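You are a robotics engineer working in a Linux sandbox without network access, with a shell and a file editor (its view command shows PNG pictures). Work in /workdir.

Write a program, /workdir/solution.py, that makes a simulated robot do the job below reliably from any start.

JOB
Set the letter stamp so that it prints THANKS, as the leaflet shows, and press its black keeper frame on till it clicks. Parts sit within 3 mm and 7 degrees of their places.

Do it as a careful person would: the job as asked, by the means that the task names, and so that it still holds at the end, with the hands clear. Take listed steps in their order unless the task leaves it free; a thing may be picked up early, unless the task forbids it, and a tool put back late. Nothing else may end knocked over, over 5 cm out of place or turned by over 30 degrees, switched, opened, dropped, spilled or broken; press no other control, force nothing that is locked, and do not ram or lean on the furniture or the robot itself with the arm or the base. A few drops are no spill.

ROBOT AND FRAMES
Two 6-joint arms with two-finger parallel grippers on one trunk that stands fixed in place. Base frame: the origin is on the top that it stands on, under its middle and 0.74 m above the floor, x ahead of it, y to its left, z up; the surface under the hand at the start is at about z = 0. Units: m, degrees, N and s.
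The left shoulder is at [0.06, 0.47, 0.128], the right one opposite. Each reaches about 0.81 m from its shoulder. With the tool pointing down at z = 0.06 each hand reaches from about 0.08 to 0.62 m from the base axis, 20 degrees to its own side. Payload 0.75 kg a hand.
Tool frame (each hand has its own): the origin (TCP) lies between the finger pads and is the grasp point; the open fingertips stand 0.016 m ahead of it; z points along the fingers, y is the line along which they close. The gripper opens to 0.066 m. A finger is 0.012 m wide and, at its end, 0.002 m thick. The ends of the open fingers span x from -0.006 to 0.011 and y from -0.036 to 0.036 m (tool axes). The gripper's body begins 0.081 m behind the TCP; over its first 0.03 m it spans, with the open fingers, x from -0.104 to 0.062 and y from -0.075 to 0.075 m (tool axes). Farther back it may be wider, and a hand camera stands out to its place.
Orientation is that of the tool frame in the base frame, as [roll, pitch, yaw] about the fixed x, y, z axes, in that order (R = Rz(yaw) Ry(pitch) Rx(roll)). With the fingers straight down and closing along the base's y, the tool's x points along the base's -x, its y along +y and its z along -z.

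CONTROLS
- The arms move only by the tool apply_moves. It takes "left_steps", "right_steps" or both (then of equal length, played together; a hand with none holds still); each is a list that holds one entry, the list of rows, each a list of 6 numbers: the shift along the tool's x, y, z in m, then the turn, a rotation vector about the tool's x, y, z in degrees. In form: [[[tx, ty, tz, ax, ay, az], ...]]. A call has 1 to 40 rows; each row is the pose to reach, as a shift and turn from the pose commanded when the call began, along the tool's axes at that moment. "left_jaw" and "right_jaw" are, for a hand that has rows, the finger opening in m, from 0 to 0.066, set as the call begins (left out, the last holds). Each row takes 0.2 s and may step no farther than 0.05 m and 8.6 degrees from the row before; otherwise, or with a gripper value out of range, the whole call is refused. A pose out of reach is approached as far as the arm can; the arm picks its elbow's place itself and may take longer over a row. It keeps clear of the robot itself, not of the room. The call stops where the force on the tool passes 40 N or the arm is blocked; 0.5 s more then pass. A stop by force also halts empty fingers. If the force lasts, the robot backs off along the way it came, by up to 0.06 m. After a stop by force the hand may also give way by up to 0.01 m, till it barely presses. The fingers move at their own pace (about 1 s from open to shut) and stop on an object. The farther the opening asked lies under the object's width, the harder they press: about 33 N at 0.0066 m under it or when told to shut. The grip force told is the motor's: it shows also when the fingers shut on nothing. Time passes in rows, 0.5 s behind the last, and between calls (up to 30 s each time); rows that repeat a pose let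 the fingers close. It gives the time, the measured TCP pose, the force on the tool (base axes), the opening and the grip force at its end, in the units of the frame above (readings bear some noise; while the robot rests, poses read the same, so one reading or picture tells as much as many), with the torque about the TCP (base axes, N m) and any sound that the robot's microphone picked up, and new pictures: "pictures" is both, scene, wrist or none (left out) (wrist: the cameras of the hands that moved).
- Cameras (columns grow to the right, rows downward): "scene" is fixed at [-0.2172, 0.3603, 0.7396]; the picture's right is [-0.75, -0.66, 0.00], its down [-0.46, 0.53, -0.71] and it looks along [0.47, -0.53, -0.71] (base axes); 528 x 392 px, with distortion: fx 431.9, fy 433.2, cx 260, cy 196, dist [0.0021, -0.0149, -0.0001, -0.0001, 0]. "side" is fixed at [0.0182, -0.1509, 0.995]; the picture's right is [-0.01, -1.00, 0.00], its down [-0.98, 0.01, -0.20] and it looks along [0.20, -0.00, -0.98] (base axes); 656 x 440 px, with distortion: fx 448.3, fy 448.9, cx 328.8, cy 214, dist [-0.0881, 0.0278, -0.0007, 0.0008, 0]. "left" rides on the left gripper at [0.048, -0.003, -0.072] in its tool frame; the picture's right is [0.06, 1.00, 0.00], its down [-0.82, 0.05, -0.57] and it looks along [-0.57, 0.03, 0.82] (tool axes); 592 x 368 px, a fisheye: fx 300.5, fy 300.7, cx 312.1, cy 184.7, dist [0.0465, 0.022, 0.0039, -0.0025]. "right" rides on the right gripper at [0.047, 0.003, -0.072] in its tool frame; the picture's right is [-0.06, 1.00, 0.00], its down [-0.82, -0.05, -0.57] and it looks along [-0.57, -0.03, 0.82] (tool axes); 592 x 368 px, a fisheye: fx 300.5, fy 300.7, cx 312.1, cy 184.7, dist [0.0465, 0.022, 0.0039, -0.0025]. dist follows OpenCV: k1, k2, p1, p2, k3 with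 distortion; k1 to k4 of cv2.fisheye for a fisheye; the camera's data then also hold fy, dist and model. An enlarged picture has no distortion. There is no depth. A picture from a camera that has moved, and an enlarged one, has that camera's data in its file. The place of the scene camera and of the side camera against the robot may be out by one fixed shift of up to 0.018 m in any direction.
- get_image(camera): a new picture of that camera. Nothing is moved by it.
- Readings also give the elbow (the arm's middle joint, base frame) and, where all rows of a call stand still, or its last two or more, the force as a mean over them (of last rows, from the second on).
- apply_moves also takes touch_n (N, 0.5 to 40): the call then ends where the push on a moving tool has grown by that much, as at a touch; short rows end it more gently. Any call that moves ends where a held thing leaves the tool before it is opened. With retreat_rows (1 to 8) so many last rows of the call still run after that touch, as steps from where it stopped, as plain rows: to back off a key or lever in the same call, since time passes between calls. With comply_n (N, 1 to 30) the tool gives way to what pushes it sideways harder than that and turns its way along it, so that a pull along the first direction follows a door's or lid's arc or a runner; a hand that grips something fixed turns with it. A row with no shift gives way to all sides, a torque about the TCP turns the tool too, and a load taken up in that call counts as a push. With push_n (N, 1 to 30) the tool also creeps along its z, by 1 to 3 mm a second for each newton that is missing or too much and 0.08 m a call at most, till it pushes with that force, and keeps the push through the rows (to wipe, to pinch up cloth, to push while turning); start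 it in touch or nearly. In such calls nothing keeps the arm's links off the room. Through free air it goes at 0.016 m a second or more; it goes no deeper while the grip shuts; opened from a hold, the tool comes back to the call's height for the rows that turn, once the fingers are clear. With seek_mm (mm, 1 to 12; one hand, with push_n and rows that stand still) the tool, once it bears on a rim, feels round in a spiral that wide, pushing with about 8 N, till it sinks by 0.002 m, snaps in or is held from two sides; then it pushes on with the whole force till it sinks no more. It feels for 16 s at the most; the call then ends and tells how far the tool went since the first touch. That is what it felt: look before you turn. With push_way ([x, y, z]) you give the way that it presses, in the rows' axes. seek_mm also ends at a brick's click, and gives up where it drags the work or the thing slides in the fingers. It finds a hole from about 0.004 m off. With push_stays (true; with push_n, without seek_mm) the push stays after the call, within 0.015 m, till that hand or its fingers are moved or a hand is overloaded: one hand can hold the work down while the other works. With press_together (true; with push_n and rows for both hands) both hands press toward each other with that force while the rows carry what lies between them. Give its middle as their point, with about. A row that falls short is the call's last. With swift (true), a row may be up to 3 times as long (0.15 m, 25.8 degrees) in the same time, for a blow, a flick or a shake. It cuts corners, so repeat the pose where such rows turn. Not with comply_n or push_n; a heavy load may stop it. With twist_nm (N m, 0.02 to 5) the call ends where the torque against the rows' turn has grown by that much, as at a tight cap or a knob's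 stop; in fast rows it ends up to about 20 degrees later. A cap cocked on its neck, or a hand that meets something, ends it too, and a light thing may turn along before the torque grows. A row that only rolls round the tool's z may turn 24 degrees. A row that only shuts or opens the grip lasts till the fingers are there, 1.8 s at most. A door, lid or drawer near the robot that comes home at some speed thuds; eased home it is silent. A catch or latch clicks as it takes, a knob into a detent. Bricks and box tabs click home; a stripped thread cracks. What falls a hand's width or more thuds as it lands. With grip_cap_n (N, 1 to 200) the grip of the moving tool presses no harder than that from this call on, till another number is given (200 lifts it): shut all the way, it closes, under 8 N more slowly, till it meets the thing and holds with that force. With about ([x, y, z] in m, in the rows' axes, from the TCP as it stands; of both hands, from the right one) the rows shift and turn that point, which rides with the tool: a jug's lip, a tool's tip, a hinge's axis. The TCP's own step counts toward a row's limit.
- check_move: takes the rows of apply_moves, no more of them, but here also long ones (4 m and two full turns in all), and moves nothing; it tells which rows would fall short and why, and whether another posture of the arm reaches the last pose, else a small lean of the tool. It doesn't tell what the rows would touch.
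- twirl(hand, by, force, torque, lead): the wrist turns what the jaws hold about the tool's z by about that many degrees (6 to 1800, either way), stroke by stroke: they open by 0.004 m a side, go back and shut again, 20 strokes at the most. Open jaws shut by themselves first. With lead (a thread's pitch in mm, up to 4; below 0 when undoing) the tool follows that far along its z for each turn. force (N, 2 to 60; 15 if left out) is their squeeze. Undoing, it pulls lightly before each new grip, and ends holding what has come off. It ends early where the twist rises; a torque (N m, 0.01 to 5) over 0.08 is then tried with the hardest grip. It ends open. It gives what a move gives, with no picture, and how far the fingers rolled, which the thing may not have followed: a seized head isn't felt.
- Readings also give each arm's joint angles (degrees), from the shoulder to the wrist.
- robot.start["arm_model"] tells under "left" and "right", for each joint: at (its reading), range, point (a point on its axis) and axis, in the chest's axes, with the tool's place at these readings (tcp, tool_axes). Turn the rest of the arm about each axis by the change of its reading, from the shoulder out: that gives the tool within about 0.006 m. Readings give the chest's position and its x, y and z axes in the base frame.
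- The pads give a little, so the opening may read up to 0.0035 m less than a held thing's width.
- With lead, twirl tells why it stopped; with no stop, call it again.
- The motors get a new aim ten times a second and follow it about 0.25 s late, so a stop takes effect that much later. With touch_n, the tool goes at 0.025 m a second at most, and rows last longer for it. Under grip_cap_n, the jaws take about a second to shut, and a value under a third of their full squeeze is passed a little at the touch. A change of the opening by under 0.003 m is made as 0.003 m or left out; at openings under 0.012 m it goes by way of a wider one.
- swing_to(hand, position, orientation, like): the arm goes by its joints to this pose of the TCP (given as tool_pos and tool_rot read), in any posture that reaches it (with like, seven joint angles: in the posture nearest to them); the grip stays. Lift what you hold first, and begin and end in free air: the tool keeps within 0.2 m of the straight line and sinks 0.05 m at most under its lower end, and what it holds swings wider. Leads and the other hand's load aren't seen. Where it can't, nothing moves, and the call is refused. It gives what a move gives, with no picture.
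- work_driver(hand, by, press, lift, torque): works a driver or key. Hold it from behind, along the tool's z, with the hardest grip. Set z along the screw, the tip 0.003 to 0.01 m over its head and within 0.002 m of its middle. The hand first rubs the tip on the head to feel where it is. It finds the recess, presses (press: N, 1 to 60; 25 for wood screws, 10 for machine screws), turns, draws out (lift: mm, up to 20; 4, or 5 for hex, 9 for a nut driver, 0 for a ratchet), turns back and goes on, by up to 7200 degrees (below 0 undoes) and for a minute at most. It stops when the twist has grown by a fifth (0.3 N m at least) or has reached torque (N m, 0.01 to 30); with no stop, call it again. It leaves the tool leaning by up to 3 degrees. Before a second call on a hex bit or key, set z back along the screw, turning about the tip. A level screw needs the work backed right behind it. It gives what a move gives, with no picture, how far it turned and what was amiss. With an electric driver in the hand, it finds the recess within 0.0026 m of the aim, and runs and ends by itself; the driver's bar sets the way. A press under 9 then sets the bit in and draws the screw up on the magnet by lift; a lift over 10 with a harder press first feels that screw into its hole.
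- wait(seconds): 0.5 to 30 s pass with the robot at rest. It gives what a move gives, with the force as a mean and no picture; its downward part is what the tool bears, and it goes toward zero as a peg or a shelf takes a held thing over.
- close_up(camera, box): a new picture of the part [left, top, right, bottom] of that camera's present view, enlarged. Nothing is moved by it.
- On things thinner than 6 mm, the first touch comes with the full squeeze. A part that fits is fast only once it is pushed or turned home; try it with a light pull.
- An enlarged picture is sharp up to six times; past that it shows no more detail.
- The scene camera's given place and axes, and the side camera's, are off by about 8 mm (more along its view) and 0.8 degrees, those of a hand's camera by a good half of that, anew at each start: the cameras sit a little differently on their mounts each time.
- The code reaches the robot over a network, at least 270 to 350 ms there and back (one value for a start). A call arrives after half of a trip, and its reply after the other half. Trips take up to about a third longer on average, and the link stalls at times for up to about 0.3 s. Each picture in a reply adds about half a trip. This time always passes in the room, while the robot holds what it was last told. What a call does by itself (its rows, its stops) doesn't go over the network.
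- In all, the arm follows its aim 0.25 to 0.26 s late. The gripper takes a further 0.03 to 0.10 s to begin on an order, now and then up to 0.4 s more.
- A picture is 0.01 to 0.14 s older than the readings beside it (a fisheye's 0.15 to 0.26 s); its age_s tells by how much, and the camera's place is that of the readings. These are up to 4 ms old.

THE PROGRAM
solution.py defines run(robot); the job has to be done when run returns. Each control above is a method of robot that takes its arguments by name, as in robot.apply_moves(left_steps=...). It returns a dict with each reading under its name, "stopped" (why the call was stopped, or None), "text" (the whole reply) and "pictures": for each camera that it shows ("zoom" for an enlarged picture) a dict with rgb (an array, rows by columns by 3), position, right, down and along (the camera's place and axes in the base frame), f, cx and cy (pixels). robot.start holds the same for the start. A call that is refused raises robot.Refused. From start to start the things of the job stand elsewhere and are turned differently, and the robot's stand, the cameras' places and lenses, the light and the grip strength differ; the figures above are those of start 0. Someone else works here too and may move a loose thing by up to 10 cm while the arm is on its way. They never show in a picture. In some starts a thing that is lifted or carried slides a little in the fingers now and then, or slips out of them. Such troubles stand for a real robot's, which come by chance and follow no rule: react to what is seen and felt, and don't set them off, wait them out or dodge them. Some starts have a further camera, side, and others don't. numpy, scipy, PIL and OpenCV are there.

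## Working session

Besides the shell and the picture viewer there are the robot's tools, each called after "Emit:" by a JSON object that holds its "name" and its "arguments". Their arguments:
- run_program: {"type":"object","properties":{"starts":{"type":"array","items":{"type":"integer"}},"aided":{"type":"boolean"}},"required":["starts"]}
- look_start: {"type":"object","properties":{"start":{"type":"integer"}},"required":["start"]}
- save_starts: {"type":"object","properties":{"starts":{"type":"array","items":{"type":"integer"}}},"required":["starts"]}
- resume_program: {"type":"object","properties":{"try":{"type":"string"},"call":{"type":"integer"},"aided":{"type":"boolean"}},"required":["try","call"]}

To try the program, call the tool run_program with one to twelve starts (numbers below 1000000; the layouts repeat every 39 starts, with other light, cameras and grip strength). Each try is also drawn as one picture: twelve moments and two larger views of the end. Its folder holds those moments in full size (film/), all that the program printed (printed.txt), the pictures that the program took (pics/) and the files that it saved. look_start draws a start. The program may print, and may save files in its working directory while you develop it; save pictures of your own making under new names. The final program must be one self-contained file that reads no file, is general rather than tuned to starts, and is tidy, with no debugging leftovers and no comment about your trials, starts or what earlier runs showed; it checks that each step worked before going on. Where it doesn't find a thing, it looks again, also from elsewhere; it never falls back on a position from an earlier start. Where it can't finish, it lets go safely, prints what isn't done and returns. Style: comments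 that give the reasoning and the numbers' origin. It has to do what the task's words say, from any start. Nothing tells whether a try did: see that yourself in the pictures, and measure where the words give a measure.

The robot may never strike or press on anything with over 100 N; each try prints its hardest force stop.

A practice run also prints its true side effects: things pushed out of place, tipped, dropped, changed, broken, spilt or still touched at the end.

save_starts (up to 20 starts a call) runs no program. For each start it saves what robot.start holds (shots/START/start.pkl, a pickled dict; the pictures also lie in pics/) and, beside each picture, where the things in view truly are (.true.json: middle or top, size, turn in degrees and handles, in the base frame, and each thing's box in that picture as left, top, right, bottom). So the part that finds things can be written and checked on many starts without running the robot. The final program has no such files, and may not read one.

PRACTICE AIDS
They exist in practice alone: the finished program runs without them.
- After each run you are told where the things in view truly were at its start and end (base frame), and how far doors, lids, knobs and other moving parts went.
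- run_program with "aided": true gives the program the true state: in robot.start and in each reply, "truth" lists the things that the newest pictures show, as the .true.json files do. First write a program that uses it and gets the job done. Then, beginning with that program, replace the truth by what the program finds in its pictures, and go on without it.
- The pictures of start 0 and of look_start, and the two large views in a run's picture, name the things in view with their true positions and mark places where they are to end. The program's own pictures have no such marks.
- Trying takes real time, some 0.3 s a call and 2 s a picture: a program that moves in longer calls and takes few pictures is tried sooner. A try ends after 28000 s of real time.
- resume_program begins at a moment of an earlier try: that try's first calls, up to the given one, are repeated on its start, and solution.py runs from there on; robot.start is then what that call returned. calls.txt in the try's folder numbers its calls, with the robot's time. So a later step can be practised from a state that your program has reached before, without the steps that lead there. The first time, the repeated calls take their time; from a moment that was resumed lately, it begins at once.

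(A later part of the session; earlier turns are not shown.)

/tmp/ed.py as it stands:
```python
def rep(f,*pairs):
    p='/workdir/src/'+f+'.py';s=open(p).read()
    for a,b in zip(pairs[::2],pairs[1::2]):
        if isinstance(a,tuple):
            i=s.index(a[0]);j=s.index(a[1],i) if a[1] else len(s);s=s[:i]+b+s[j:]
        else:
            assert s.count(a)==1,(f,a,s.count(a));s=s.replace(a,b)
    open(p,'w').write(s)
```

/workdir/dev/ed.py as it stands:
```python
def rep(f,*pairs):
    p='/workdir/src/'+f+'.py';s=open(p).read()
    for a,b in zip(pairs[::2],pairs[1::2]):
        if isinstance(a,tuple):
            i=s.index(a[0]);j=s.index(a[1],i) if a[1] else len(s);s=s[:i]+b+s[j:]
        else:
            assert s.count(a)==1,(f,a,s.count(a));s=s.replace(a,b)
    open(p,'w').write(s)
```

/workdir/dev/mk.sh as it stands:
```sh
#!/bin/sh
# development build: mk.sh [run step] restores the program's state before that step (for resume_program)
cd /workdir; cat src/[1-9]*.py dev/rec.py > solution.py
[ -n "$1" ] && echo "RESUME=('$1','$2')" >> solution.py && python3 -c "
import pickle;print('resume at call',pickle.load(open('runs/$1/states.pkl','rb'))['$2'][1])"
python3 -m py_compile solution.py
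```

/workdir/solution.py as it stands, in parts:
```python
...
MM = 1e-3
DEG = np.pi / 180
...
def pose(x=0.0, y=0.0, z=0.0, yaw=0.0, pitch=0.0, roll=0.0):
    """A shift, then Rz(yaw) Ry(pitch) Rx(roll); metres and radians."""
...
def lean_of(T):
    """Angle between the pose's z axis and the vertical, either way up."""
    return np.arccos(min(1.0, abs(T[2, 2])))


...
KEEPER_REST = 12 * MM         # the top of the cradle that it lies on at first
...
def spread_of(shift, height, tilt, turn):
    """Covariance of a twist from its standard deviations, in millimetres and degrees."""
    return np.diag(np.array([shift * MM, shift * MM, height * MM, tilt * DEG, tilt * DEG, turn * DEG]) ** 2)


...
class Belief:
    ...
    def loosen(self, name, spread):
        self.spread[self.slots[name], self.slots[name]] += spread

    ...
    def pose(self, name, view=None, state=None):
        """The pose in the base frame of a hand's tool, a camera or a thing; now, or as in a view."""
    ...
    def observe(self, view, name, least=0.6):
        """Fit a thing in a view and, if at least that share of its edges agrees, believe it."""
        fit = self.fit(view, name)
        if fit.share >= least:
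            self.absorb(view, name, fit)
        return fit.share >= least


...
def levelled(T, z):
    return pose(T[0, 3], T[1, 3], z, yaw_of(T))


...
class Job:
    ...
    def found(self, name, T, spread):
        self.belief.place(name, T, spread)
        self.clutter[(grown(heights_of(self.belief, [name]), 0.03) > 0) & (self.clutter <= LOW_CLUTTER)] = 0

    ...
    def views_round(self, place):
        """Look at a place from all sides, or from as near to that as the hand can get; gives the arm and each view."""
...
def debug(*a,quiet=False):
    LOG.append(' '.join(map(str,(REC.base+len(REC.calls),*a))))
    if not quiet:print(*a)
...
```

Emit:
{"name": "resume_program", "arguments": {"try": "026_start154", "call": 41}}

```text
start 154: the program ran to its end; ended at 1129 s after 440 calls; force stops 0; side effects: none; picture: runs/027_start154/film.png
truly, at the start (base frame, m): maple stamp mount middle [0.192, 0.032, 0.016], turned -162.0 degrees; red letter block middle [0.333, 0.261, 0.015], turned 68.0 degrees; orange letter block middle [0.351, -0.182, 0.015], turned 107.0 degrees; yellow letter block middle [0.278, -0.094, 0.015], turned 130.0 degrees; green letter block middle [0.391, -0.244, 0.015], turned -115.0 degrees; blue letter block middle [0.249, -0.31, 0.015], turned -77.0 degrees; purple letter block middle [0.238, -0.221, 0.015], turned 78.0 degrees; black keeper frame middle [0.36, -0.06, 0.015], turned -90.0 degrees; treats chalkboard middle [0.375, 0.37, 0.072], turned -90.0 degrees; terrazzo sign foot middle [0.28, 0.54, 0.016], turned -90.0 degrees; white ball finial middle [0.245, 0.38, 0.011], turned -90.0 degrees; leaflet middle [0.594, 0.63, 0.133], turned -90.0 degrees; teal letter block middle [0.303, -0.2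, 0.015], turned -90.0 degrees; grooved post middle [0.317, 0.725, 0.08], turned 0.0 degrees; white ball finial middle [0.245, 0.322, 0.011], turned -90.0 degrees; grooved post middle [0.253, 0.725, 0.08], turned 0.0 degrees
truly, at the end (base frame, m): maple stamp mount middle [0.192, 0.029, 0.016], turned -161.0 degrees; red letter block middle [0.243, 0.047, 0.031], turned 19.0 degrees; orange letter block middle [0.222, 0.04, 0.031], turned 19.0 degrees; yellow letter block middle [0.202, 0.033, 0.031], turned 19.0 degrees; green letter block middle [0.181, 0.025, 0.031], turned -161.0 degrees; blue letter block middle [0.16, 0.018, 0.031], turned 19.0 degrees; purple letter block middle [0.14, 0.01, 0.031], turned 19.0 degrees; black keeper frame middle [0.192, 0.029, 0.028], turned -161.0 degrees; treats chalkboard middle [0.375, 0.37, 0.072], turned -90.0 degrees; white ball finial middle [0.245, 0.38, 0.011], turned -90.0 degrees; white ball finial middle [0.245, 0.322, 0.011], turned -90.0 degrees; terrazzo sign foot middle [0.28, 0.54, 0.016], turned -90.0 degrees; teal letter block middle [0.303, -0.2, 0.015], turned -90.0 degrees; pink letter block middle [0.303, 0.14, 0.015], turned -90.0 degrees; grooved post middle [0.317, 0.725, 0.08], turned 0.0 degrees; grooved post middle [0.253, 0.725, 0.08], turned 0.0 degrees
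63 fallen T 5 0.93 (array([0.2604, 0.0081, 0.0152]), array([ 0.02, -0.12, -0.99]))
63 T right 10.6 [ 0.16289864 -0.16002356  0.01088195]
68 T: T is not where it was
91 fallen T 6 0.91 (array([ 0.2036, -0.0621,  0.0175]), array([ 0.02,  0.03, -1.  ]))
91 T right 10.8 [ 0.16299617 -0.16000893  0.00952351]
104 T right 10.8 [ 0.15 -0.16  0.  ]
120 T: T is not where it was
122 moved T [ 0.151 -0.162] 0.94
150 DROP H [ 0.327 -0.11   0.061]
152 H: the held thing left the tool
175 fallen H 6 0.55 (array([ 0.3268, -0.1058,  0.0028]), array([0.02, 0.04, 1.  ]))
175 upright [ 0.3273 -0.1086  0.0006]
202 DROP A [0.214 0.025 0.061]
204 A: the held thing left the tool
228 fallen A 6 0.58 (array([0.2064, 0.023 , 0.0328]), array([0.11, 0.05, 0.99]))
228 upright [0.2051 0.0238 0.0225]
258 nudged [-0.7 -1.5 -0.2 -0.5 -0.6  0.1]
275 DROP N [0.182 0.028 0.043]
277 N: the held thing left the tool
284 hold 0.23 3
284 N: it can't be seen how N sits in the fingers
320 DROP K [0.16  0.022 0.05 ]
322 K: the held thing left the tool
346 fallen K 6 0.63 (array([0.1603, 0.0185, 0.0311]), array([0.  , 0.02, 1.  ]))
346 upright [0.1598 0.0205 0.0225]
385 DROP S [ 0.238 -0.182  0.062]
387 S: the held thing left the tool
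404 fallen S 4 0.93 (array([ 0.1851, -0.2131,  0.0108]), array([ 0.8 ,  0.58, -0.14]))
404 S right 11.8 [ 0.15 -0.16  0.  ]
476 # apply_moves {'heard': 'snap'}
477 pressed right 0.004 25 [-0.1, 2.7, 26.6]
479 The stamp is set and its keeper has clicked.
```

```bash
cd /workdir && python3 - <<'E'
import sys;sys.path.insert(0,'dev')
from ed import rep
rep('70_job',('        T = belief.pose(name)\n        for bottom in (0, KEEPER_REST)','    def found('),'''        if name == "keeper":
            self.note_rest(views)
        T = belief.pose(name)
        debug("bar", name, T[:3, 3].round(4), "%.1f" % (lean_of(T) / DEG), quiet=abs(T[2, 3] - KEEPER_REST * (name == "keeper")) < 3 * MM)
        return True

    def note_rest(self, views):
        """The keeper's height and tilt show poorly from above. It lies flat on its cradle or
        on the table, unless it has fallen on something; then it is looked at from all sides."""
        belief, T = self.belief, self.belief.pose("keeper")
        bottom = min((0, KEEPER_REST), key=lambda z: abs(T[2, 3] - z))
        if abs(T[2, 3] - bottom) < 6 * MM and lean_of(T) < 4 * DEG:
            self.found("keeper", levelled(T, bottom), spread_of(4, 0.3, 0.1, 1))
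            for view in views:
                belief.observe(view, "keeper")
            return
        views = [view for _, view in self.views_round(T[:3, 3])]
        for slack in (1, 0.3):
            self.found("keeper", belief.pose("keeper"), spread_of(6, 10, 12, 3) * slack)
            for view in views:
                belief.loosen("keeper", spread_of(1, 2, 2, 0.5) * slack ** 2)
                seen = belief.observe(view, "keeper", least=0.5)
                debug("rest", seen, belief.pose("keeper")[:3, 3].round(4), belief.pose("keeper")[2, :2].round(2), quiet=True)

''')
E
sh dev/mk.sh 021_start145 keeper && echo "DROPS={'keeper':(18,36)}" >> solution.py
```

```text
resume at call 175
```

Emit:
{"name": "resume_program", "arguments": {"try": "021_start145", "call": 175}}

```text
start 145: the program ran to its end; ended at 627 s after 78 calls; force stops 0; side effects: none; picture: runs/028_start145/film.png
truly, at the start (base frame, m): maple stamp mount middle [0.221, -0.036, 0.016], turned 49.0 degrees; red letter block middle [0.321, 0.063, 0.015], turned -65.0 degrees; orange letter block middle [0.43, -0.138, 0.015], turned -139.0 degrees; yellow letter block middle [0.346, 0.113, 0.015], turned 169.0 degrees; green letter block middle [0.347, -0.203, 0.015], turned -153.0 degrees; blue letter block middle [0.417, 0.045, 0.015], turned -7.0 degrees; purple letter block middle [0.171, -0.162, 0.015], turned -79.0 degrees; black keeper frame middle [0.36, -0.06, 0.015], turned -90.0 degrees; treats chalkboard middle [0.375, 0.37, 0.072], turned -90.0 degrees; terrazzo sign foot middle [0.28, 0.54, 0.016], turned -90.0 degrees; white ball finial middle [0.245, 0.38, 0.011], turned -90.0 degrees; leaflet middle [0.594, 0.63, 0.133], turned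 -90.0 degrees; grooved post middle [0.317, 0.725, 0.08], turned 0.0 degrees; white ball finial middle [0.245, 0.322, 0.011], turned -90.0 degrees; grooved post middle [0.253, 0.725, 0.08], turned 0.0 degrees; teal letter block middle [0.303, -0.2, 0.015], turned -90.0 degrees
truly, at the end (base frame, m): maple stamp mount middle [0.221, -0.036, 0.016], turned 48.0 degrees; red letter block middle [0.184, -0.077, 0.031], turned -132.0 degrees; orange letter block middle [0.199, -0.061, 0.031], turned 48.0 degrees; yellow letter block middle [0.214, -0.044, 0.031], turned -132.0 degrees; green letter block middle [0.229, -0.028, 0.031], turned -132.0 degrees; blue letter block middle [0.243, -0.011, 0.031], turned -132.0 degrees; purple letter block middle [0.258, 0.005, 0.031], turned 48.0 degrees; black keeper frame middle [0.221, -0.036, 0.028], turned 48.0 degrees; treats chalkboard middle [0.375, 0.37, 0.072], turned -90.0 degrees; white ball finial middle [0.245, 0.38, 0.011], turned -90.0 degrees; white ball finial middle [0.245, 0.322, 0.011], turned -90.0 degrees; terrazzo sign foot middle [0.28, 0.54, 0.016], turned -90.0 degrees; teal letter block middle [0.303, -0.2, 0.015], turned -90.0 degrees; pink letter block middle [0.303, 0.14, 0.015], turned -90.0 degrees; grooved post middle [0.317, 0.725, 0.08], turned 0.0 degrees; grooved post middle [0.253, 0.725, 0.08], turned 0.0 degrees
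182 DROP keeper [0.199 0.    0.084]
184 keeper: the held thing left the tool
189 bar keeper [ 0.1898  0.0018 -0.    ] 0.0
189 keeper right 6.0 [ 0.15 -0.16  0.  ]
248 # apply_moves {'heard': 'snap'}
249 pressed right 0.004 25 [-1.7, -5.5, 22.5]
251 The stamp is set and its keeper has clicked.
```

Emit:
{"name": "resume_program", "arguments": {"try": "021_start145", "call": 175}}

```text
start 145: the program ran to its end; ended at 585 s after 69 calls; force stops 0; side effects: none; picture: runs/029_start145/film.png
truly, at the start (base frame, m): maple stamp mount middle [0.221, -0.036, 0.016], turned 49.0 degrees; red letter block middle [0.321, 0.063, 0.015], turned -65.0 degrees; orange letter block middle [0.43, -0.138, 0.015], turned -139.0 degrees; yellow letter block middle [0.346, 0.113, 0.015], turned 169.0 degrees; green letter block middle [0.347, -0.203, 0.015], turned -153.0 degrees; blue letter block middle [0.417, 0.045, 0.015], turned -7.0 degrees; purple letter block middle [0.171, -0.162, 0.015], turned -79.0 degrees; black keeper frame middle [0.36, -0.06, 0.015], turned -90.0 degrees; treats chalkboard middle [0.375, 0.37, 0.072], turned -90.0 degrees; terrazzo sign foot middle [0.28, 0.54, 0.016], turned -90.0 degrees; white ball finial middle [0.245, 0.38, 0.011], turned -90.0 degrees; leaflet middle [0.594, 0.63, 0.133], turned -90.0 degrees; grooved post middle [0.317, 0.725, 0.08], turned 0.0 degrees; white ball finial middle [0.245, 0.322, 0.011], turned -90.0 degrees; grooved post middle [0.253, 0.725, 0.08], turned 0.0 degrees; teal letter block middle [0.303, -0.2, 0.015], turned -90.0 degrees
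truly, at the end (base frame, m): maple stamp mount middle [0.221, -0.037, 0.016], turned 48.0 degrees; red letter block middle [0.184, -0.078, 0.031], turned -132.0 degrees; orange letter block middle [0.199, -0.061, 0.031], turned 48.0 degrees; yellow letter block middle [0.214, -0.045, 0.031], turned -132.0 degrees; green letter block middle [0.228, -0.029, 0.031], turned -132.0 degrees; blue letter block middle [0.243, -0.013, 0.031], turned -132.0 degrees; purple letter block middle [0.258, 0.004, 0.031], turned 48.0 degrees; black keeper frame middle [0.221, -0.037, 0.028], turned 48.0 degrees; treats chalkboard middle [0.375, 0.37, 0.072], turned -90.0 degrees; white ball finial middle [0.245, 0.38, 0.011], turned -90.0 degrees; white ball finial middle [0.245, 0.322, 0.011], turned -90.0 degrees; terrazzo sign foot middle [0.28, 0.54, 0.016], turned -90.0 degrees; teal letter block middle [0.303, -0.2, 0.015], turned -90.0 degrees; pink letter block middle [0.303, 0.14, 0.015], turned -90.0 degrees; grooved post middle [0.317, 0.725, 0.08], turned 0.0 degrees; grooved post middle [0.253, 0.725, 0.08], turned 0.0 degrees
182 DROP keeper [ 0.246 -0.01   0.082]
184 keeper: the held thing left the tool
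199 bar keeper [ 0.2456 -0.0119  0.0459] 0.1
210 slide [-0.6 -0.   0.3 -3.7 -3.5 -1.4]
210 keeper: keeper has slid in the fingers
239 # apply_moves {'heard': 'snap'}
240 pressed right 0.004 25 [0.9, -1.2, 26.2]
242 The stamp is set and its keeper has clicked.
```

```bash
cd /workdir; ls; ls src dev; cat dev/mk.sh; wc -l src/*
```

```text
__pycache__
dev
pics
runs
shots
solution.py
src
start0
dev:
an4.py
an5.py
an6.py
base.py
c1.py
c2.py
cmpfit.py
colstat.py
core.py
cov.py
d1.py
e1.py
e2.py
e3.py
e4.py
ed.py
fing.py
fing2.py
fitlog
fits.py
lay.py
lay.txt
let.py
lm.py
logs.py
lstat.py
m1.png
m2.png
m_block.py
m_block2.py
m_mount.py
map.py
mc.py
mc2.py
meas.py
mk.sh
mont.py
patches.pkl
pics.py
pl.py
plot.py
reach.py
rec.py
refit.py
replay.py
src_021
sv.py
svall.py
t.py
t2.py
truth.py

src:
10_geom.py
20_shapes.py
30_sight.py
40_belief.py
50_search.py
55_fallen.py
60_room.py
65_arm.py
68_plan.py
70_job.py
#!/bin/sh
# development build: mk.sh [run step] restores the program's state before that step (for resume_program)
cd /workdir; cat src/[1-9]*.py dev/rec.py > solution.py
[ -n "$1" ] && echo "RESUME=('$1','$2')" >> solution.py && python3 -c "
import pickle;print('resume at call',pickle.load(open('runs/$1/states.pkl','rb'))['$2'][1])"
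python3 -m py_compile solution.py
  121 src/10_geom.py
  171 src/20_shapes.py
  148 src/30_sight.py
  136 src/40_belief.py
  177 src/50_search.py
   81 src/55_fallen.py
  134 src/60_room.py
  164 src/65_arm.py
  121 src/68_plan.py
  559 src/70_job.py
 1812 total
```

```bash
cd /workdir; cat src/10_geom.py src/20_shapes.py src/30_sight.py
```

```text
from collections import namedtuple
from contextlib import suppress
from functools import lru_cache

import cv2
import numpy as np
from scipy.spatial import ConvexHull
from scipy.spatial.transform import Rotation

MM = 1e-3
DEG = np.pi / 180
HANDS = ("right", "left")


# ---------------------------------------------------------------- poses (4 x 4)

def pose(x=0.0, y=0.0, z=0.0, yaw=0.0, pitch=0.0, roll=0.0):
    """A shift, then Rz(yaw) Ry(pitch) Rx(roll); metres and radians."""
    cy, sy, cp, sp, cr, sr = np.cos(yaw), np.sin(yaw), np.cos(pitch), np.sin(pitch), np.cos(roll), np.sin(roll)
    return np.array([[cy * cp, cy * sp * sr - sy * cr, cy * sp * cr + sy * sr, x],
                     [sy * cp, sy * sp * sr + cy * cr, sy * sp * cr - cy * sr, y],
                     [-sp, cp * sr, cp * cr, z],
                     [0.0, 0.0, 0.0, 1.0]])


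def inverse(T):
    out = np.eye(4)
    out[:3, :3] = T[:3, :3].T
    out[:3, 3] = -T[:3, :3].T @ T[:3, 3]
    return out


def apply(T, points):
    return np.asarray(points) @ T[:3, :3].T + T[:3, 3]


def from_twist(v):
    """The pose with shift v[:3] and rotation vector v[3:]."""
    T = np.eye(4)
    T[:3, :3] = cv2.Rodrigues(np.array(v[3:], float))[0]
    T[:3, 3] = v[:3]
    return T


def to_twist(T):
    return np.r_[T[:3, 3], Rotation.from_matrix(T[:3, :3]).as_rotvec()]


def raised(T, dz):
    return pose(z=dz) @ T


def at_height(T, z):
    return raised(T, z - T[2, 3])


def yaw_of(T):
    return np.arctan2(T[1, 0], T[0, 0])


def lean_of(T):
    """Angle between the pose's z axis and the vertical, either way up."""
    return np.arccos(min(1.0, abs(T[2, 2])))


def norm(v):
    return np.linalg.norm(v, axis=-1)


DOWN = pose(pitch=np.pi)      # fingers down, the hand camera looking along +x


# ---------------------------------------------------------------- the arms

# Link lengths and ranges as robot.start["arm_model"] gives them. Joints are counted
# here in one sense for both arms: base, shoulder, elbow, forearm roll, wrist, hand roll.
SHOULDER = {"left": np.array([0.06, 0.47, 0.128]), "right": np.array([0.06, -0.47, 0.128])}
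UPPER_ARM, ELBOW_OFFSET, FOREARM, HAND = 0.3, 0.0596, 0.3, 0.2
# The ranges less a margin for the friction lead. The elbow also stays clear of the
# stretched arm (11 degrees), where a millimetre of reach takes degrees of bend.
JOINT_MIN = np.array([-170, -100, 27, -80, 15, -171]) * DEG
JOINT_MAX = np.array([170, 66, 170, 80, 122, 171]) * DEG


def tool_pose(hand, q):
    upper = pose(*SHOULDER[hand], q[0], q[1])
    fore = upper @ pose(ELBOW_OFFSET, 0, UPPER_ARM, 0, q[2])
    return fore @ pose(0, 0, FOREARM, q[3], q[4]) @ pose(0, 0, HAND, q[5])


def joints_for(hand, T, least_bend=0.0):
    """Elbow-up joints for a tool pose; the arm is stretched toward one out of reach."""
    wrist = T[:3, 3] - HAND * T[:3, 2] - SHOULDER[hand]
    link, kink = np.hypot(UPPER_ARM, ELBOW_OFFSET), np.arctan2(ELBOW_OFFSET, UPPER_ARM)
    bend = np.arccos(np.clip((wrist @ wrist - link ** 2 - FOREARM ** 2) / (2 * link * FOREARM), -1, np.cos(least_bend)))
    base = np.arctan2(wrist[1], wrist[0])
    shoulder = (np.arctan2(np.hypot(wrist[0], wrist[1]), wrist[2]) - kink
                - np.arctan2(FOREARM * np.sin(bend), link + FOREARM * np.cos(bend)))
    M = pose(yaw=base, pitch=shoulder + bend + kink)[:3, :3].T @ T[:3, :3]
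    return np.array([base, shoulder, bend + kink, np.arctan2(M[1, 2], M[0, 2]),
                     np.arccos(np.clip(M[2, 2], -1, 1)), np.arctan2(M[2, 1], -M[2, 0])])


def path_between(hand, start, goal, step=0.025, turn=5 * DEG):
    """Tool poses from start to goal. The tool goes on an arc round the shoulder (a straight
    line over short ways) and turns as the joints do, so the hand roll never passes its end."""
    q0, q1 = joints_for(hand, start), joints_for(hand, goal)
    ends = np.array([start[:3, 3], goal[:3, 3]]) - SHOULDER[hand]
    polar = np.c_[np.arctan2(ends[:, 1], ends[:, 0]), norm(ends[:, :2]), ends[:, 2]]
    change = polar[1] - polar[0]
    length = norm(change * [polar[:, 1].max(), 1, 1])
    dq = q1 - q0
    swing = abs(dq[0] - dq[5]) + abs(dq[3]) + abs(dq[1] + dq[2] + dq[4])
    count = int(np.ceil(max(length / step, swing / turn, abs(dq[5]) / (1.5 * turn), 1)))
    poses = []
    for share in np.arange(1, count + 1) / count:
        angle, radius, height = polar[0] + share * change
        T = tool_pose(hand, q0 + share * dq)
        T[:3, 3] = SHOULDER[hand] + [radius * np.cos(angle), radius * np.sin(angle), height]
        poses.append(T)
    return poses


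# ---------------------------------------------------------------- shapes (given in millimetres)

FAR, NEAR = 1, -1


class Shape:
    """A thing in its own frame: points along its edges, and convex solids that hide what is behind."""

    def __init__(self):
        self.edges = np.zeros((0, 11))      # point, way along, way outward, contrast, side
        self.solids = []                    # the planes of each
        self.corners = []                   # and its corners

    def line(self, start, end, outward, contrast=0, gap=3.0, side=0):
        """contrast is 1 where the thing is brighter than what lies outward, -1 if darker, 0 if either.
        Some edges show only on the side that is FAR from the camera or NEAR it."""
        start, way = np.array(start, float), np.subtract(end, start)
        count = max(2, int(round(norm(way) / gap)))
        points = (start + (np.arange(count)[:, None] + 0.5) / count * way) * MM
        rest = np.r_[way / norm(way), np.divide(outward, norm(outward)), contrast, side]
        self.edges = np.vstack([self.edges, np.c_[points, np.tile(rest, (count, 1))]])

    def rim(self, x, length, width, z, corner=0.5, hole=False, **kind):
        """A level rectangle round (x, 0), without its rounded corners."""
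        a, b, out = length / 2, width / 2, -1 if hole else 1
        for s in (-1, 1):
            self.line((x - a + corner, s * b, z), (x + a - corner, s * b, z), (0, s * out, 0), **kind)
            self.line((x + s * a, corner - b, z), (x + s * a, b - corner, z), (s * out, 0, 0), **kind)

    def solid(self, corners):
        corners = np.array(corners) * MM
        planes = np.unique(ConvexHull(corners).equations.round(7), axis=0)
        self.solids.append(planes + [0, 0, 0, 0.05 * MM])      # a hair smaller, so its own edges show
        self.corners.append(corners)

    def box(self, x, y, length, width, bottom, top):
        self.solid([(x + a * length / 2, y + b * width / 2, z) for a in (-1, 1) for b in (-1, 1) for z in (bottom, top)])


# All sizes were measured in enlarged pictures. A block's letter has its top toward +y.
PLATE_TOP, BLOCK_TOP = 28.4 * MM, 30 * MM
MOUNT_TOP, POCKET_DEPTH = 25 * MM, 9 * MM
KEEPER_REST = 12 * MM         # the top of the cradle that it lies on at first
POCKETS = np.array([55, 33, 11, -11, -33, -55])

# The letters as seen from above, that is mirrored: strokes 2.4 mm wide within 10.8 x 14 mm.
STROKES = {
    "T": [[(-5, 5.8), (5, 5.8)], [(0, 6), (0, -7)]],
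    "H": [[(-4, 7), (-4, -7)], [(4, 7), (4, -7)], [(-4, 0), (4, 0)]],
    "A": [[(-4.2, -7), (0, 7), (4.2, -7)], [(-2.8, -2.8), (2.8, -2.8)]],
    "N": [[(-4.1, 7), (-4.1, -7), (4.1, 7), (4.1, -7)]],
    "K": [[(4, 7), (4, -7)], [(3, -0.5), (-4.2, 7)], [(1, 1.3), (-4.1, -7)]],
    "S": [[(-3.3, 4), (-1.9, 5.3), (0.2, 5.8), (2.4, 5.2), (3.9, 3), (3.2, 1.2), (1.7, 0.3), (-1.7, -0.3),
           (-3.2, -1.2), (-3.9, -3), (-2.4, -5.2), (-0.2, -5.8), (1.9, -5.3), (3.3, -4)]],
    "E": [[(-4.5, 5.8), (4, 5.8), (4, -5.8), (-4.5, -5.8)], [(4, 0), (-3, 0)]],
    "Y": [[(-4.1, 7), (0, -0.5), (4.1, 7)], [(0, 0), (0, -7)]],
}
WORD = "THANKS"               # in the leaflet's order; the first goes into the first of POCKETS
SAME_UPSIDE_DOWN = "HNS"


def ink(letter, stroke=2.4):
    """A letter drawn at ten pixels a millimetre round the middle of a square of 25 mm."""
    image = np.zeros((250, 250), np.uint8)
    cv2.polylines(image, [np.rint(np.array(s) * 10 + 125).astype(np.int32) for s in STROKES[letter]], False, 1, round(stroke * 10))
    return np.pad(image[55:196, 71:180], ((55, 54), (71, 70)))


def add_face(shape, letter, x=0.0, z=0.0):
    """The white plate of a block that stands at (x, 0, z), and the dark letter raised on it."""
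    shape.rim(x, 14, 18, z + 28.2, gap=1.5)
    shape.box(x, 0, 15, 19, z, z + 27.6)
    shape.box(x, 0, 14, 18, z + 27.6, z + 28.2)
    for contour in cv2.findContours(ink(letter), cv2.RETR_LIST, cv2.CHAIN_APPROX_NONE)[0]:
        corners = cv2.approxPolyDP(contour, 2, True)[:, 0] / 10 - (12.5 - x, 12.5)
        for start, end in zip(corners, np.roll(corners, -1, 0)):
            if norm(end - start) > 2.6:
                outward = (start[1] - end[1], end[0] - start[0], 0)
                for height, side in ((30, FAR), (28.4, NEAR)):
                    shape.line((*start, z + height), (*end, z + height), outward, contrast=-1, gap=2, side=side)


def block_shape(letter):
    shape = Shape()
    add_face(shape, letter)
    shape.rim(0, 18, 22, 9, gap=2, side=FAR)
    shape.rim(0, 18, 22, 2.6, gap=2)
    for a in (-1, 1):
        for b in (-1, 1):
            shape.line((9 * a, 11 * b, 3), (9 * a, 11 * b, 8.6), (a, b, 0), gap=2)
    shape.box(0, 0, 18, 22, 2.6, 9)
    return shape


def fallen_shape():
    """A block that may be seen from any side and whose letter is yet to be read: flange, body and face."""
    shape = Shape()
    for length, width, bottom, top in ((18, 22, 2.6, 9), (15, 19, 9, 27.6)):
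        shape.box(0, 0, length, width, bottom - 1.3 * (top == 9), top)
        for z in (bottom, top)[top > 9:]:
            shape.rim(0, length, width, z, gap=2)
        for a in (-0.5, 0.5):
            for b in (-0.5, 0.5):
                shape.line((length * a, width * b, bottom + 0.5), (length * a, width * b, top - 0.5), (a, b, 0), gap=2)
    shape.box(0, 0, 14, 18, 27.6, 28.4)
    return shape


@lru_cache(maxsize=None)
def mount_shape(letters=""):
    """The mount with some letters set. Their faces are all that shows of it through the keeper's windows."""
    shape = Shape()
    for letter in letters:
        add_face(shape, letter, POCKETS[WORD.index(letter)], (MOUNT_TOP - POCKET_DEPTH) / MM)
    shape.rim(0, 166, 42, 25, contrast=1, corner=6, gap=4)
    shape.rim(0, 166, 42, 0, corner=6, gap=8)
    for x in POCKETS:
        shape.rim(x, 18.6, 22.6, 25, contrast=1, hole=True)
    shape.box(0, 0, 166, 42, 0, 25)
    return shape


def keeper_shape():
    shape = Shape()
    for z in (0, 6):
        shape.rim(0, 166, 42, z, corner=6, gap=5, side=FAR * (z > 0))
        for x in POCKETS:
            shape.rim(x, 17, 21, z, hole=True, gap=4, side=FAR * (z > 0))
    for s in (-1, 1):
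        shape.box(0, s * 15.75, 166, 10.5, 0, 6)
        shape.box(s * 73.25, 0, 19.5, 42, 0, 6)
    for x in POCKETS[1:] + 11:
        shape.box(x, 0, 5, 42, 0, 6)
    return shape


SHAPES = {"mount": mount_shape(), "keeper": keeper_shape(), **{letter: block_shape(letter) for letter in STROKES}}
FALLEN = fallen_shape()


@lru_cache(maxsize=None)
def fingers_shape(opening):
    """Both fingers in the tool's frame at an opening in millimetres, as the hand cameras show them."""
    shape = Shape()
    for s in (-1, 1):
        def at(x, y, z):
            return np.array([x, s * (opening / 2 + y), z])
        back, front = at(9.4, 2.2, 15.5), at(-0.3, 0, 15.5)
        shape.line(back, at(16.9, 17.5, -21), (1, 0.5 * s, 0.5), contrast=-1)
        shape.line(front, at(-19.8, 5.4, -39), (-1, -s, 0), contrast=-1, gap=4)
        shape.line(at(6.5, 0, 15.5), at(0.7, 0, 15.5), (0, -s, 0.5), contrast=-1, gap=1)
        shape.solid([at(x, y, 15.4) for x in (-0.2, 9.3) for y in (0.1, 2.1)]
                    + [at(x, y, -60) for x, y in ((-27, 7.6), (-27, 33), (24, 7.6), (24, 33))])
        shape.solid([at(x, y, z) for x, z in ((0, -30), (15, -31), (24, -41), (36, -70), (-27, -70)) for y in (5, 35)])
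    return shape


def camera_in_tool(hand):
    """A hand camera's nominal pose in its tool's frame."""
    s = 1 if hand == "right" else -1
    along = np.array([-0.574, -0.0345 * s, 0.818])
    down = np.cross(along, [-0.06 * s, 0.998, 0])
    axes = np.array([np.cross(down, along), down, along])
    T = pose(47.5 * MM, 2.5 * s * MM, -71.5 * MM)
    T[:3, :3] = (axes / norm(axes)[:, None]).T
    return T


CAMERA = {hand: camera_in_tool(hand) for hand in HANDS}


# ---------------------------------------------------------------- fitting a shape to a picture

class View:
    """A picture of a hand camera. Plain pictures are fisheye and enlarged ones pinhole;
    both have the camera's own axes: x right, y down, z along."""

    def __init__(self, hand, picture, joints, width, held=()):
        self.hand, self.lens, self.joints, self.width, self.held = hand, picture, joints, width, list(held)
        self.rgb = picture["rgb"].astype(np.float32)
        self.smooth = cv2.GaussianBlur(self.rgb, (0, 0), 0.8)

    def project(self, points):
        lens, depth = self.lens, np.maximum(points[..., 2], 1e-4)
        scale = 1 / depth
        if lens.get("model") == "fisheye":
            off = np.maximum(norm(points[..., :2]), 1e-9)
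            angle = np.arctan2(off, depth)
            scale = angle * np.polyval(np.r_[lens["dist"][::-1], 1], angle ** 2) / off
        return points[..., :2] * scale[..., None] * [lens["f"], lens.get("fy", lens["f"])] + [lens["cx"], lens["cy"]]

    def contains(self, pixels, margin=1):
        return ((pixels > margin) & (pixels < np.array(self.rgb.shape[1::-1]) - 1 - margin)).all(-1)

    def sample(self, image, pixels):
        return cv2.remap(image, pixels.astype(np.float32), None, cv2.INTER_LINEAR, borderMode=cv2.BORDER_REPLICATE)


def hidden(points, scene):
    """Which points (camera frame) lie behind a solid of the scene, a list of (shape, pose)."""
    out = np.zeros(len(points), bool)
    for shape, T in scene:
        eye = inverse(T)[:3, 3]
        rays = points @ T[:3, :3]
        for planes in shape.solids:
            rate = planes[:, :3] @ rays.T
            share = -(planes[:, :3] @ eye + planes[:, 3])[:, None] / np.where(rate == 0, 1e-12, rate)
            enters = np.where(rate < 0, share, 0).max(0)
            leaves = np.where(rate < 0, 1, share).min(0)
            out |= enters < np.minimum(leaves, 1)
    return out


class Outline:
    """The edges of a shape that show in a view when it has the pose T in the camera's frame."""

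    def __init__(self, view, shape, T, scene):
        points, along, outward = (shape.edges[:, k:k + 3] for k in (0, 3, 6))
        here = apply(T, points)
        pixels = view.project(here)
        shown = view.contains(pixels, 4) & ~hidden(here, [(shape, T)])
        shown &= shape.edges[:, 10] * ((inverse(T)[:3, 3] - points) * outward).sum(1) <= 0
        for way in (-1, 1):      # an edge right beside another thing's outline would be mistaken for it
            shown &= ~hidden(apply(T, points + way * 0.8 * MM * (outward + along)), scene)
        points, along, outward, here = points[shown], along[shown], outward[shown], here[shown]
        self.view, self.pixels, self.contrast = view, pixels[shown], shape.edges[shown, 9]
        # How a point's picture moves as the point moves along the shape's axes.
        flow = np.stack([view.project(here + 1e-5 * axis) - self.pixels for axis in T[:3, :3].T], -1) / 1e-5
        self.along = np.einsum("nij,nj->ni", flow, along)
        self.along /= norm(self.along)[:, None] + 1e-9
        self.across = self.along[:, ::-1] * [1, -1]
        gain = np.einsum("ni,nij->nj", self.across, flow)
        side = np.where((gain * outward).sum(1) < 0, -1, 1)[:, None]
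        self.across, gain = self.across * side, gain * side
        self.slope = np.c_[gain, np.cross(points, gain)]      # pixels outward for a twist of the shape
        self.scale = view.lens["f"] / norm(T[:3, 3])          # pixels a metre

    def strengths(self, reach):
        """Colour change a pixel across each edge, every half pixel from -reach to reach."""
        steps = np.arange(-2 * reach - 1, 2 * reach + 2)[None, :, None] / 2
        line = self.pixels[:, None] + steps * self.across[:, None]
        colours = np.mean([self.view.sample(self.view.smooth, line + k * self.along[:, None]) for k in (-2, 0, 2)], 0)
        change = colours[:, 2:] - colours[:, :-2]
        return norm(change) * (self.contrast[:, None] * change.sum(2) <= 0)

    def offsets(self, reach):
        """How far outward the picture's edge lies from each predicted one; nan where there is none."""
        strength = self.strengths(reach)
        steps = np.arange(-2 * reach, 2 * reach + 1) / 2
        peak = np.zeros_like(strength)
        peak[:, 1:-1] = (strength[:, 1:-1] >= np.maximum(strength[:, :-2], strength[:, 2:])) * strength[:, 1:-1]
        best = np.clip((np.sqrt(peak) * np.exp(-0.5 * (steps / reach) ** 2)).argmax(1), 1, len(steps) - 2)
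        rows = np.arange(len(best))
        before, top, after = (strength[rows, best + k] for k in (-1, 0, 1))
        found = peak[rows, best] > FAINTEST_EDGE
        return np.where(found, steps[best] + 0.25 * (before - after) / np.minimum(before - 2 * top + after, -1e-6), np.nan)


FAINTEST_EDGE = 2.5      # grey levels a pixel; the grain reaches about 2 after smoothing


def best_guess(outline, spread):
    """The likeliest twist, given its covariance spread and how strong the edges are that it lays the outline on.
    The best of many draws are each refined by ever closer draws round them."""
    root = np.linalg.cholesky(spread + 1e-12 * np.eye(6))
    draws, slope = np.random.default_rng(0).standard_normal((5000, 6)), outline.slope @ root
    reach = int(np.clip(3.5 * norm(slope).max(), 3, 90))
    strength = np.sqrt(np.minimum(outline.strengths(reach), 30))

    def merit(tried, blur):
        table = cv2.GaussianBlur(strength, (0, 0), sigmaX=blur + 0.5, sigmaY=0.01)
        columns = np.clip(np.rint(2 * (tried @ slope.T + reach)).astype(int), 0, 4 * reach)
        return table[np.arange(len(table)), columns].sum(-1) / 3 - (tried ** 2).sum(-1) / 2

    best = 1.3 * draws[np.argsort(-merit(1.3 * draws, reach / 8))[:12]]
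    for size, blur in ((0.4, reach / 16), (0.2, reach / 32), (0.08, 0), (0.03, 0)):
        tried = best[:, None] + size * draws[:300]
        best = tried[np.arange(len(best)), merit(tried, blur).argmax(1)]
    return root @ best[merit(best, 0).argmax()]


# share: how many of the edges agree; surprise: the chi-square of the pose against what was expected
Fit = namedtuple("Fit", "pose information pull surprise share")
NO_FIT = Fit(None, None, None, np.inf, 0.0)
TOO_SURPRISING = 40      # for 6 degrees of freedom


def align(view, shape, expected, spread, scene):
    """Lay a shape's edges on the picture's. Its pose in the camera's frame is expected with the covariance spread."""
    outline = Outline(view, shape, expected, scene)
    if len(outline.pixels) < 12:
        return NO_FIT
    T = expected @ from_twist(best_guess(outline, spread))
    prior = np.linalg.inv(spread + 1e-12 * np.eye(6))
    for millimetres in (1.2, 0.7, 0.4):
        outline = Outline(view, shape, T, scene)
        if len(outline.pixels) < 12:
            return NO_FIT
        offsets = outline.offsets(int(np.ceil(1.5 + millimetres * MM * outline.scale)))
        found = np.isfinite(offsets)
        slope, offsets = outline.slope[found], offsets[found]
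        noise = np.hypot(0.4, 0.15 * MM * outline.scale)
        away, step = to_twist(inverse(expected) @ T), np.zeros(6)
        for lenience in (3, 2, 1, 1):
            # Neighbouring points share their errors, so each counts for a third.
            weights = 1 / (3 * noise ** 2 + 3 * ((offsets - slope @ step) / lenience) ** 2)
            information = slope.T @ (slope * weights[:, None])
            step = np.linalg.solve(information + prior, slope.T @ (weights * offsets) - prior @ away)
        T = T @ from_twist(step)
    away = to_twist(inverse(expected) @ T)
    surprise, share = away @ prior @ away, (abs(offsets - slope @ step) < 2 * noise).sum() / len(found)
    return Fit(T, information, prior @ away, surprise, share) if surprise < TOO_SURPRISING else NO_FIT


def spread_of(shift, height, tilt, turn):
    """Covariance of a twist from its standard deviations, in millimetres and degrees."""
    return np.diag(np.array([shift * MM, shift * MM, height * MM, tilt * DEG, tilt * DEG, turn * DEG]) ** 2)
```

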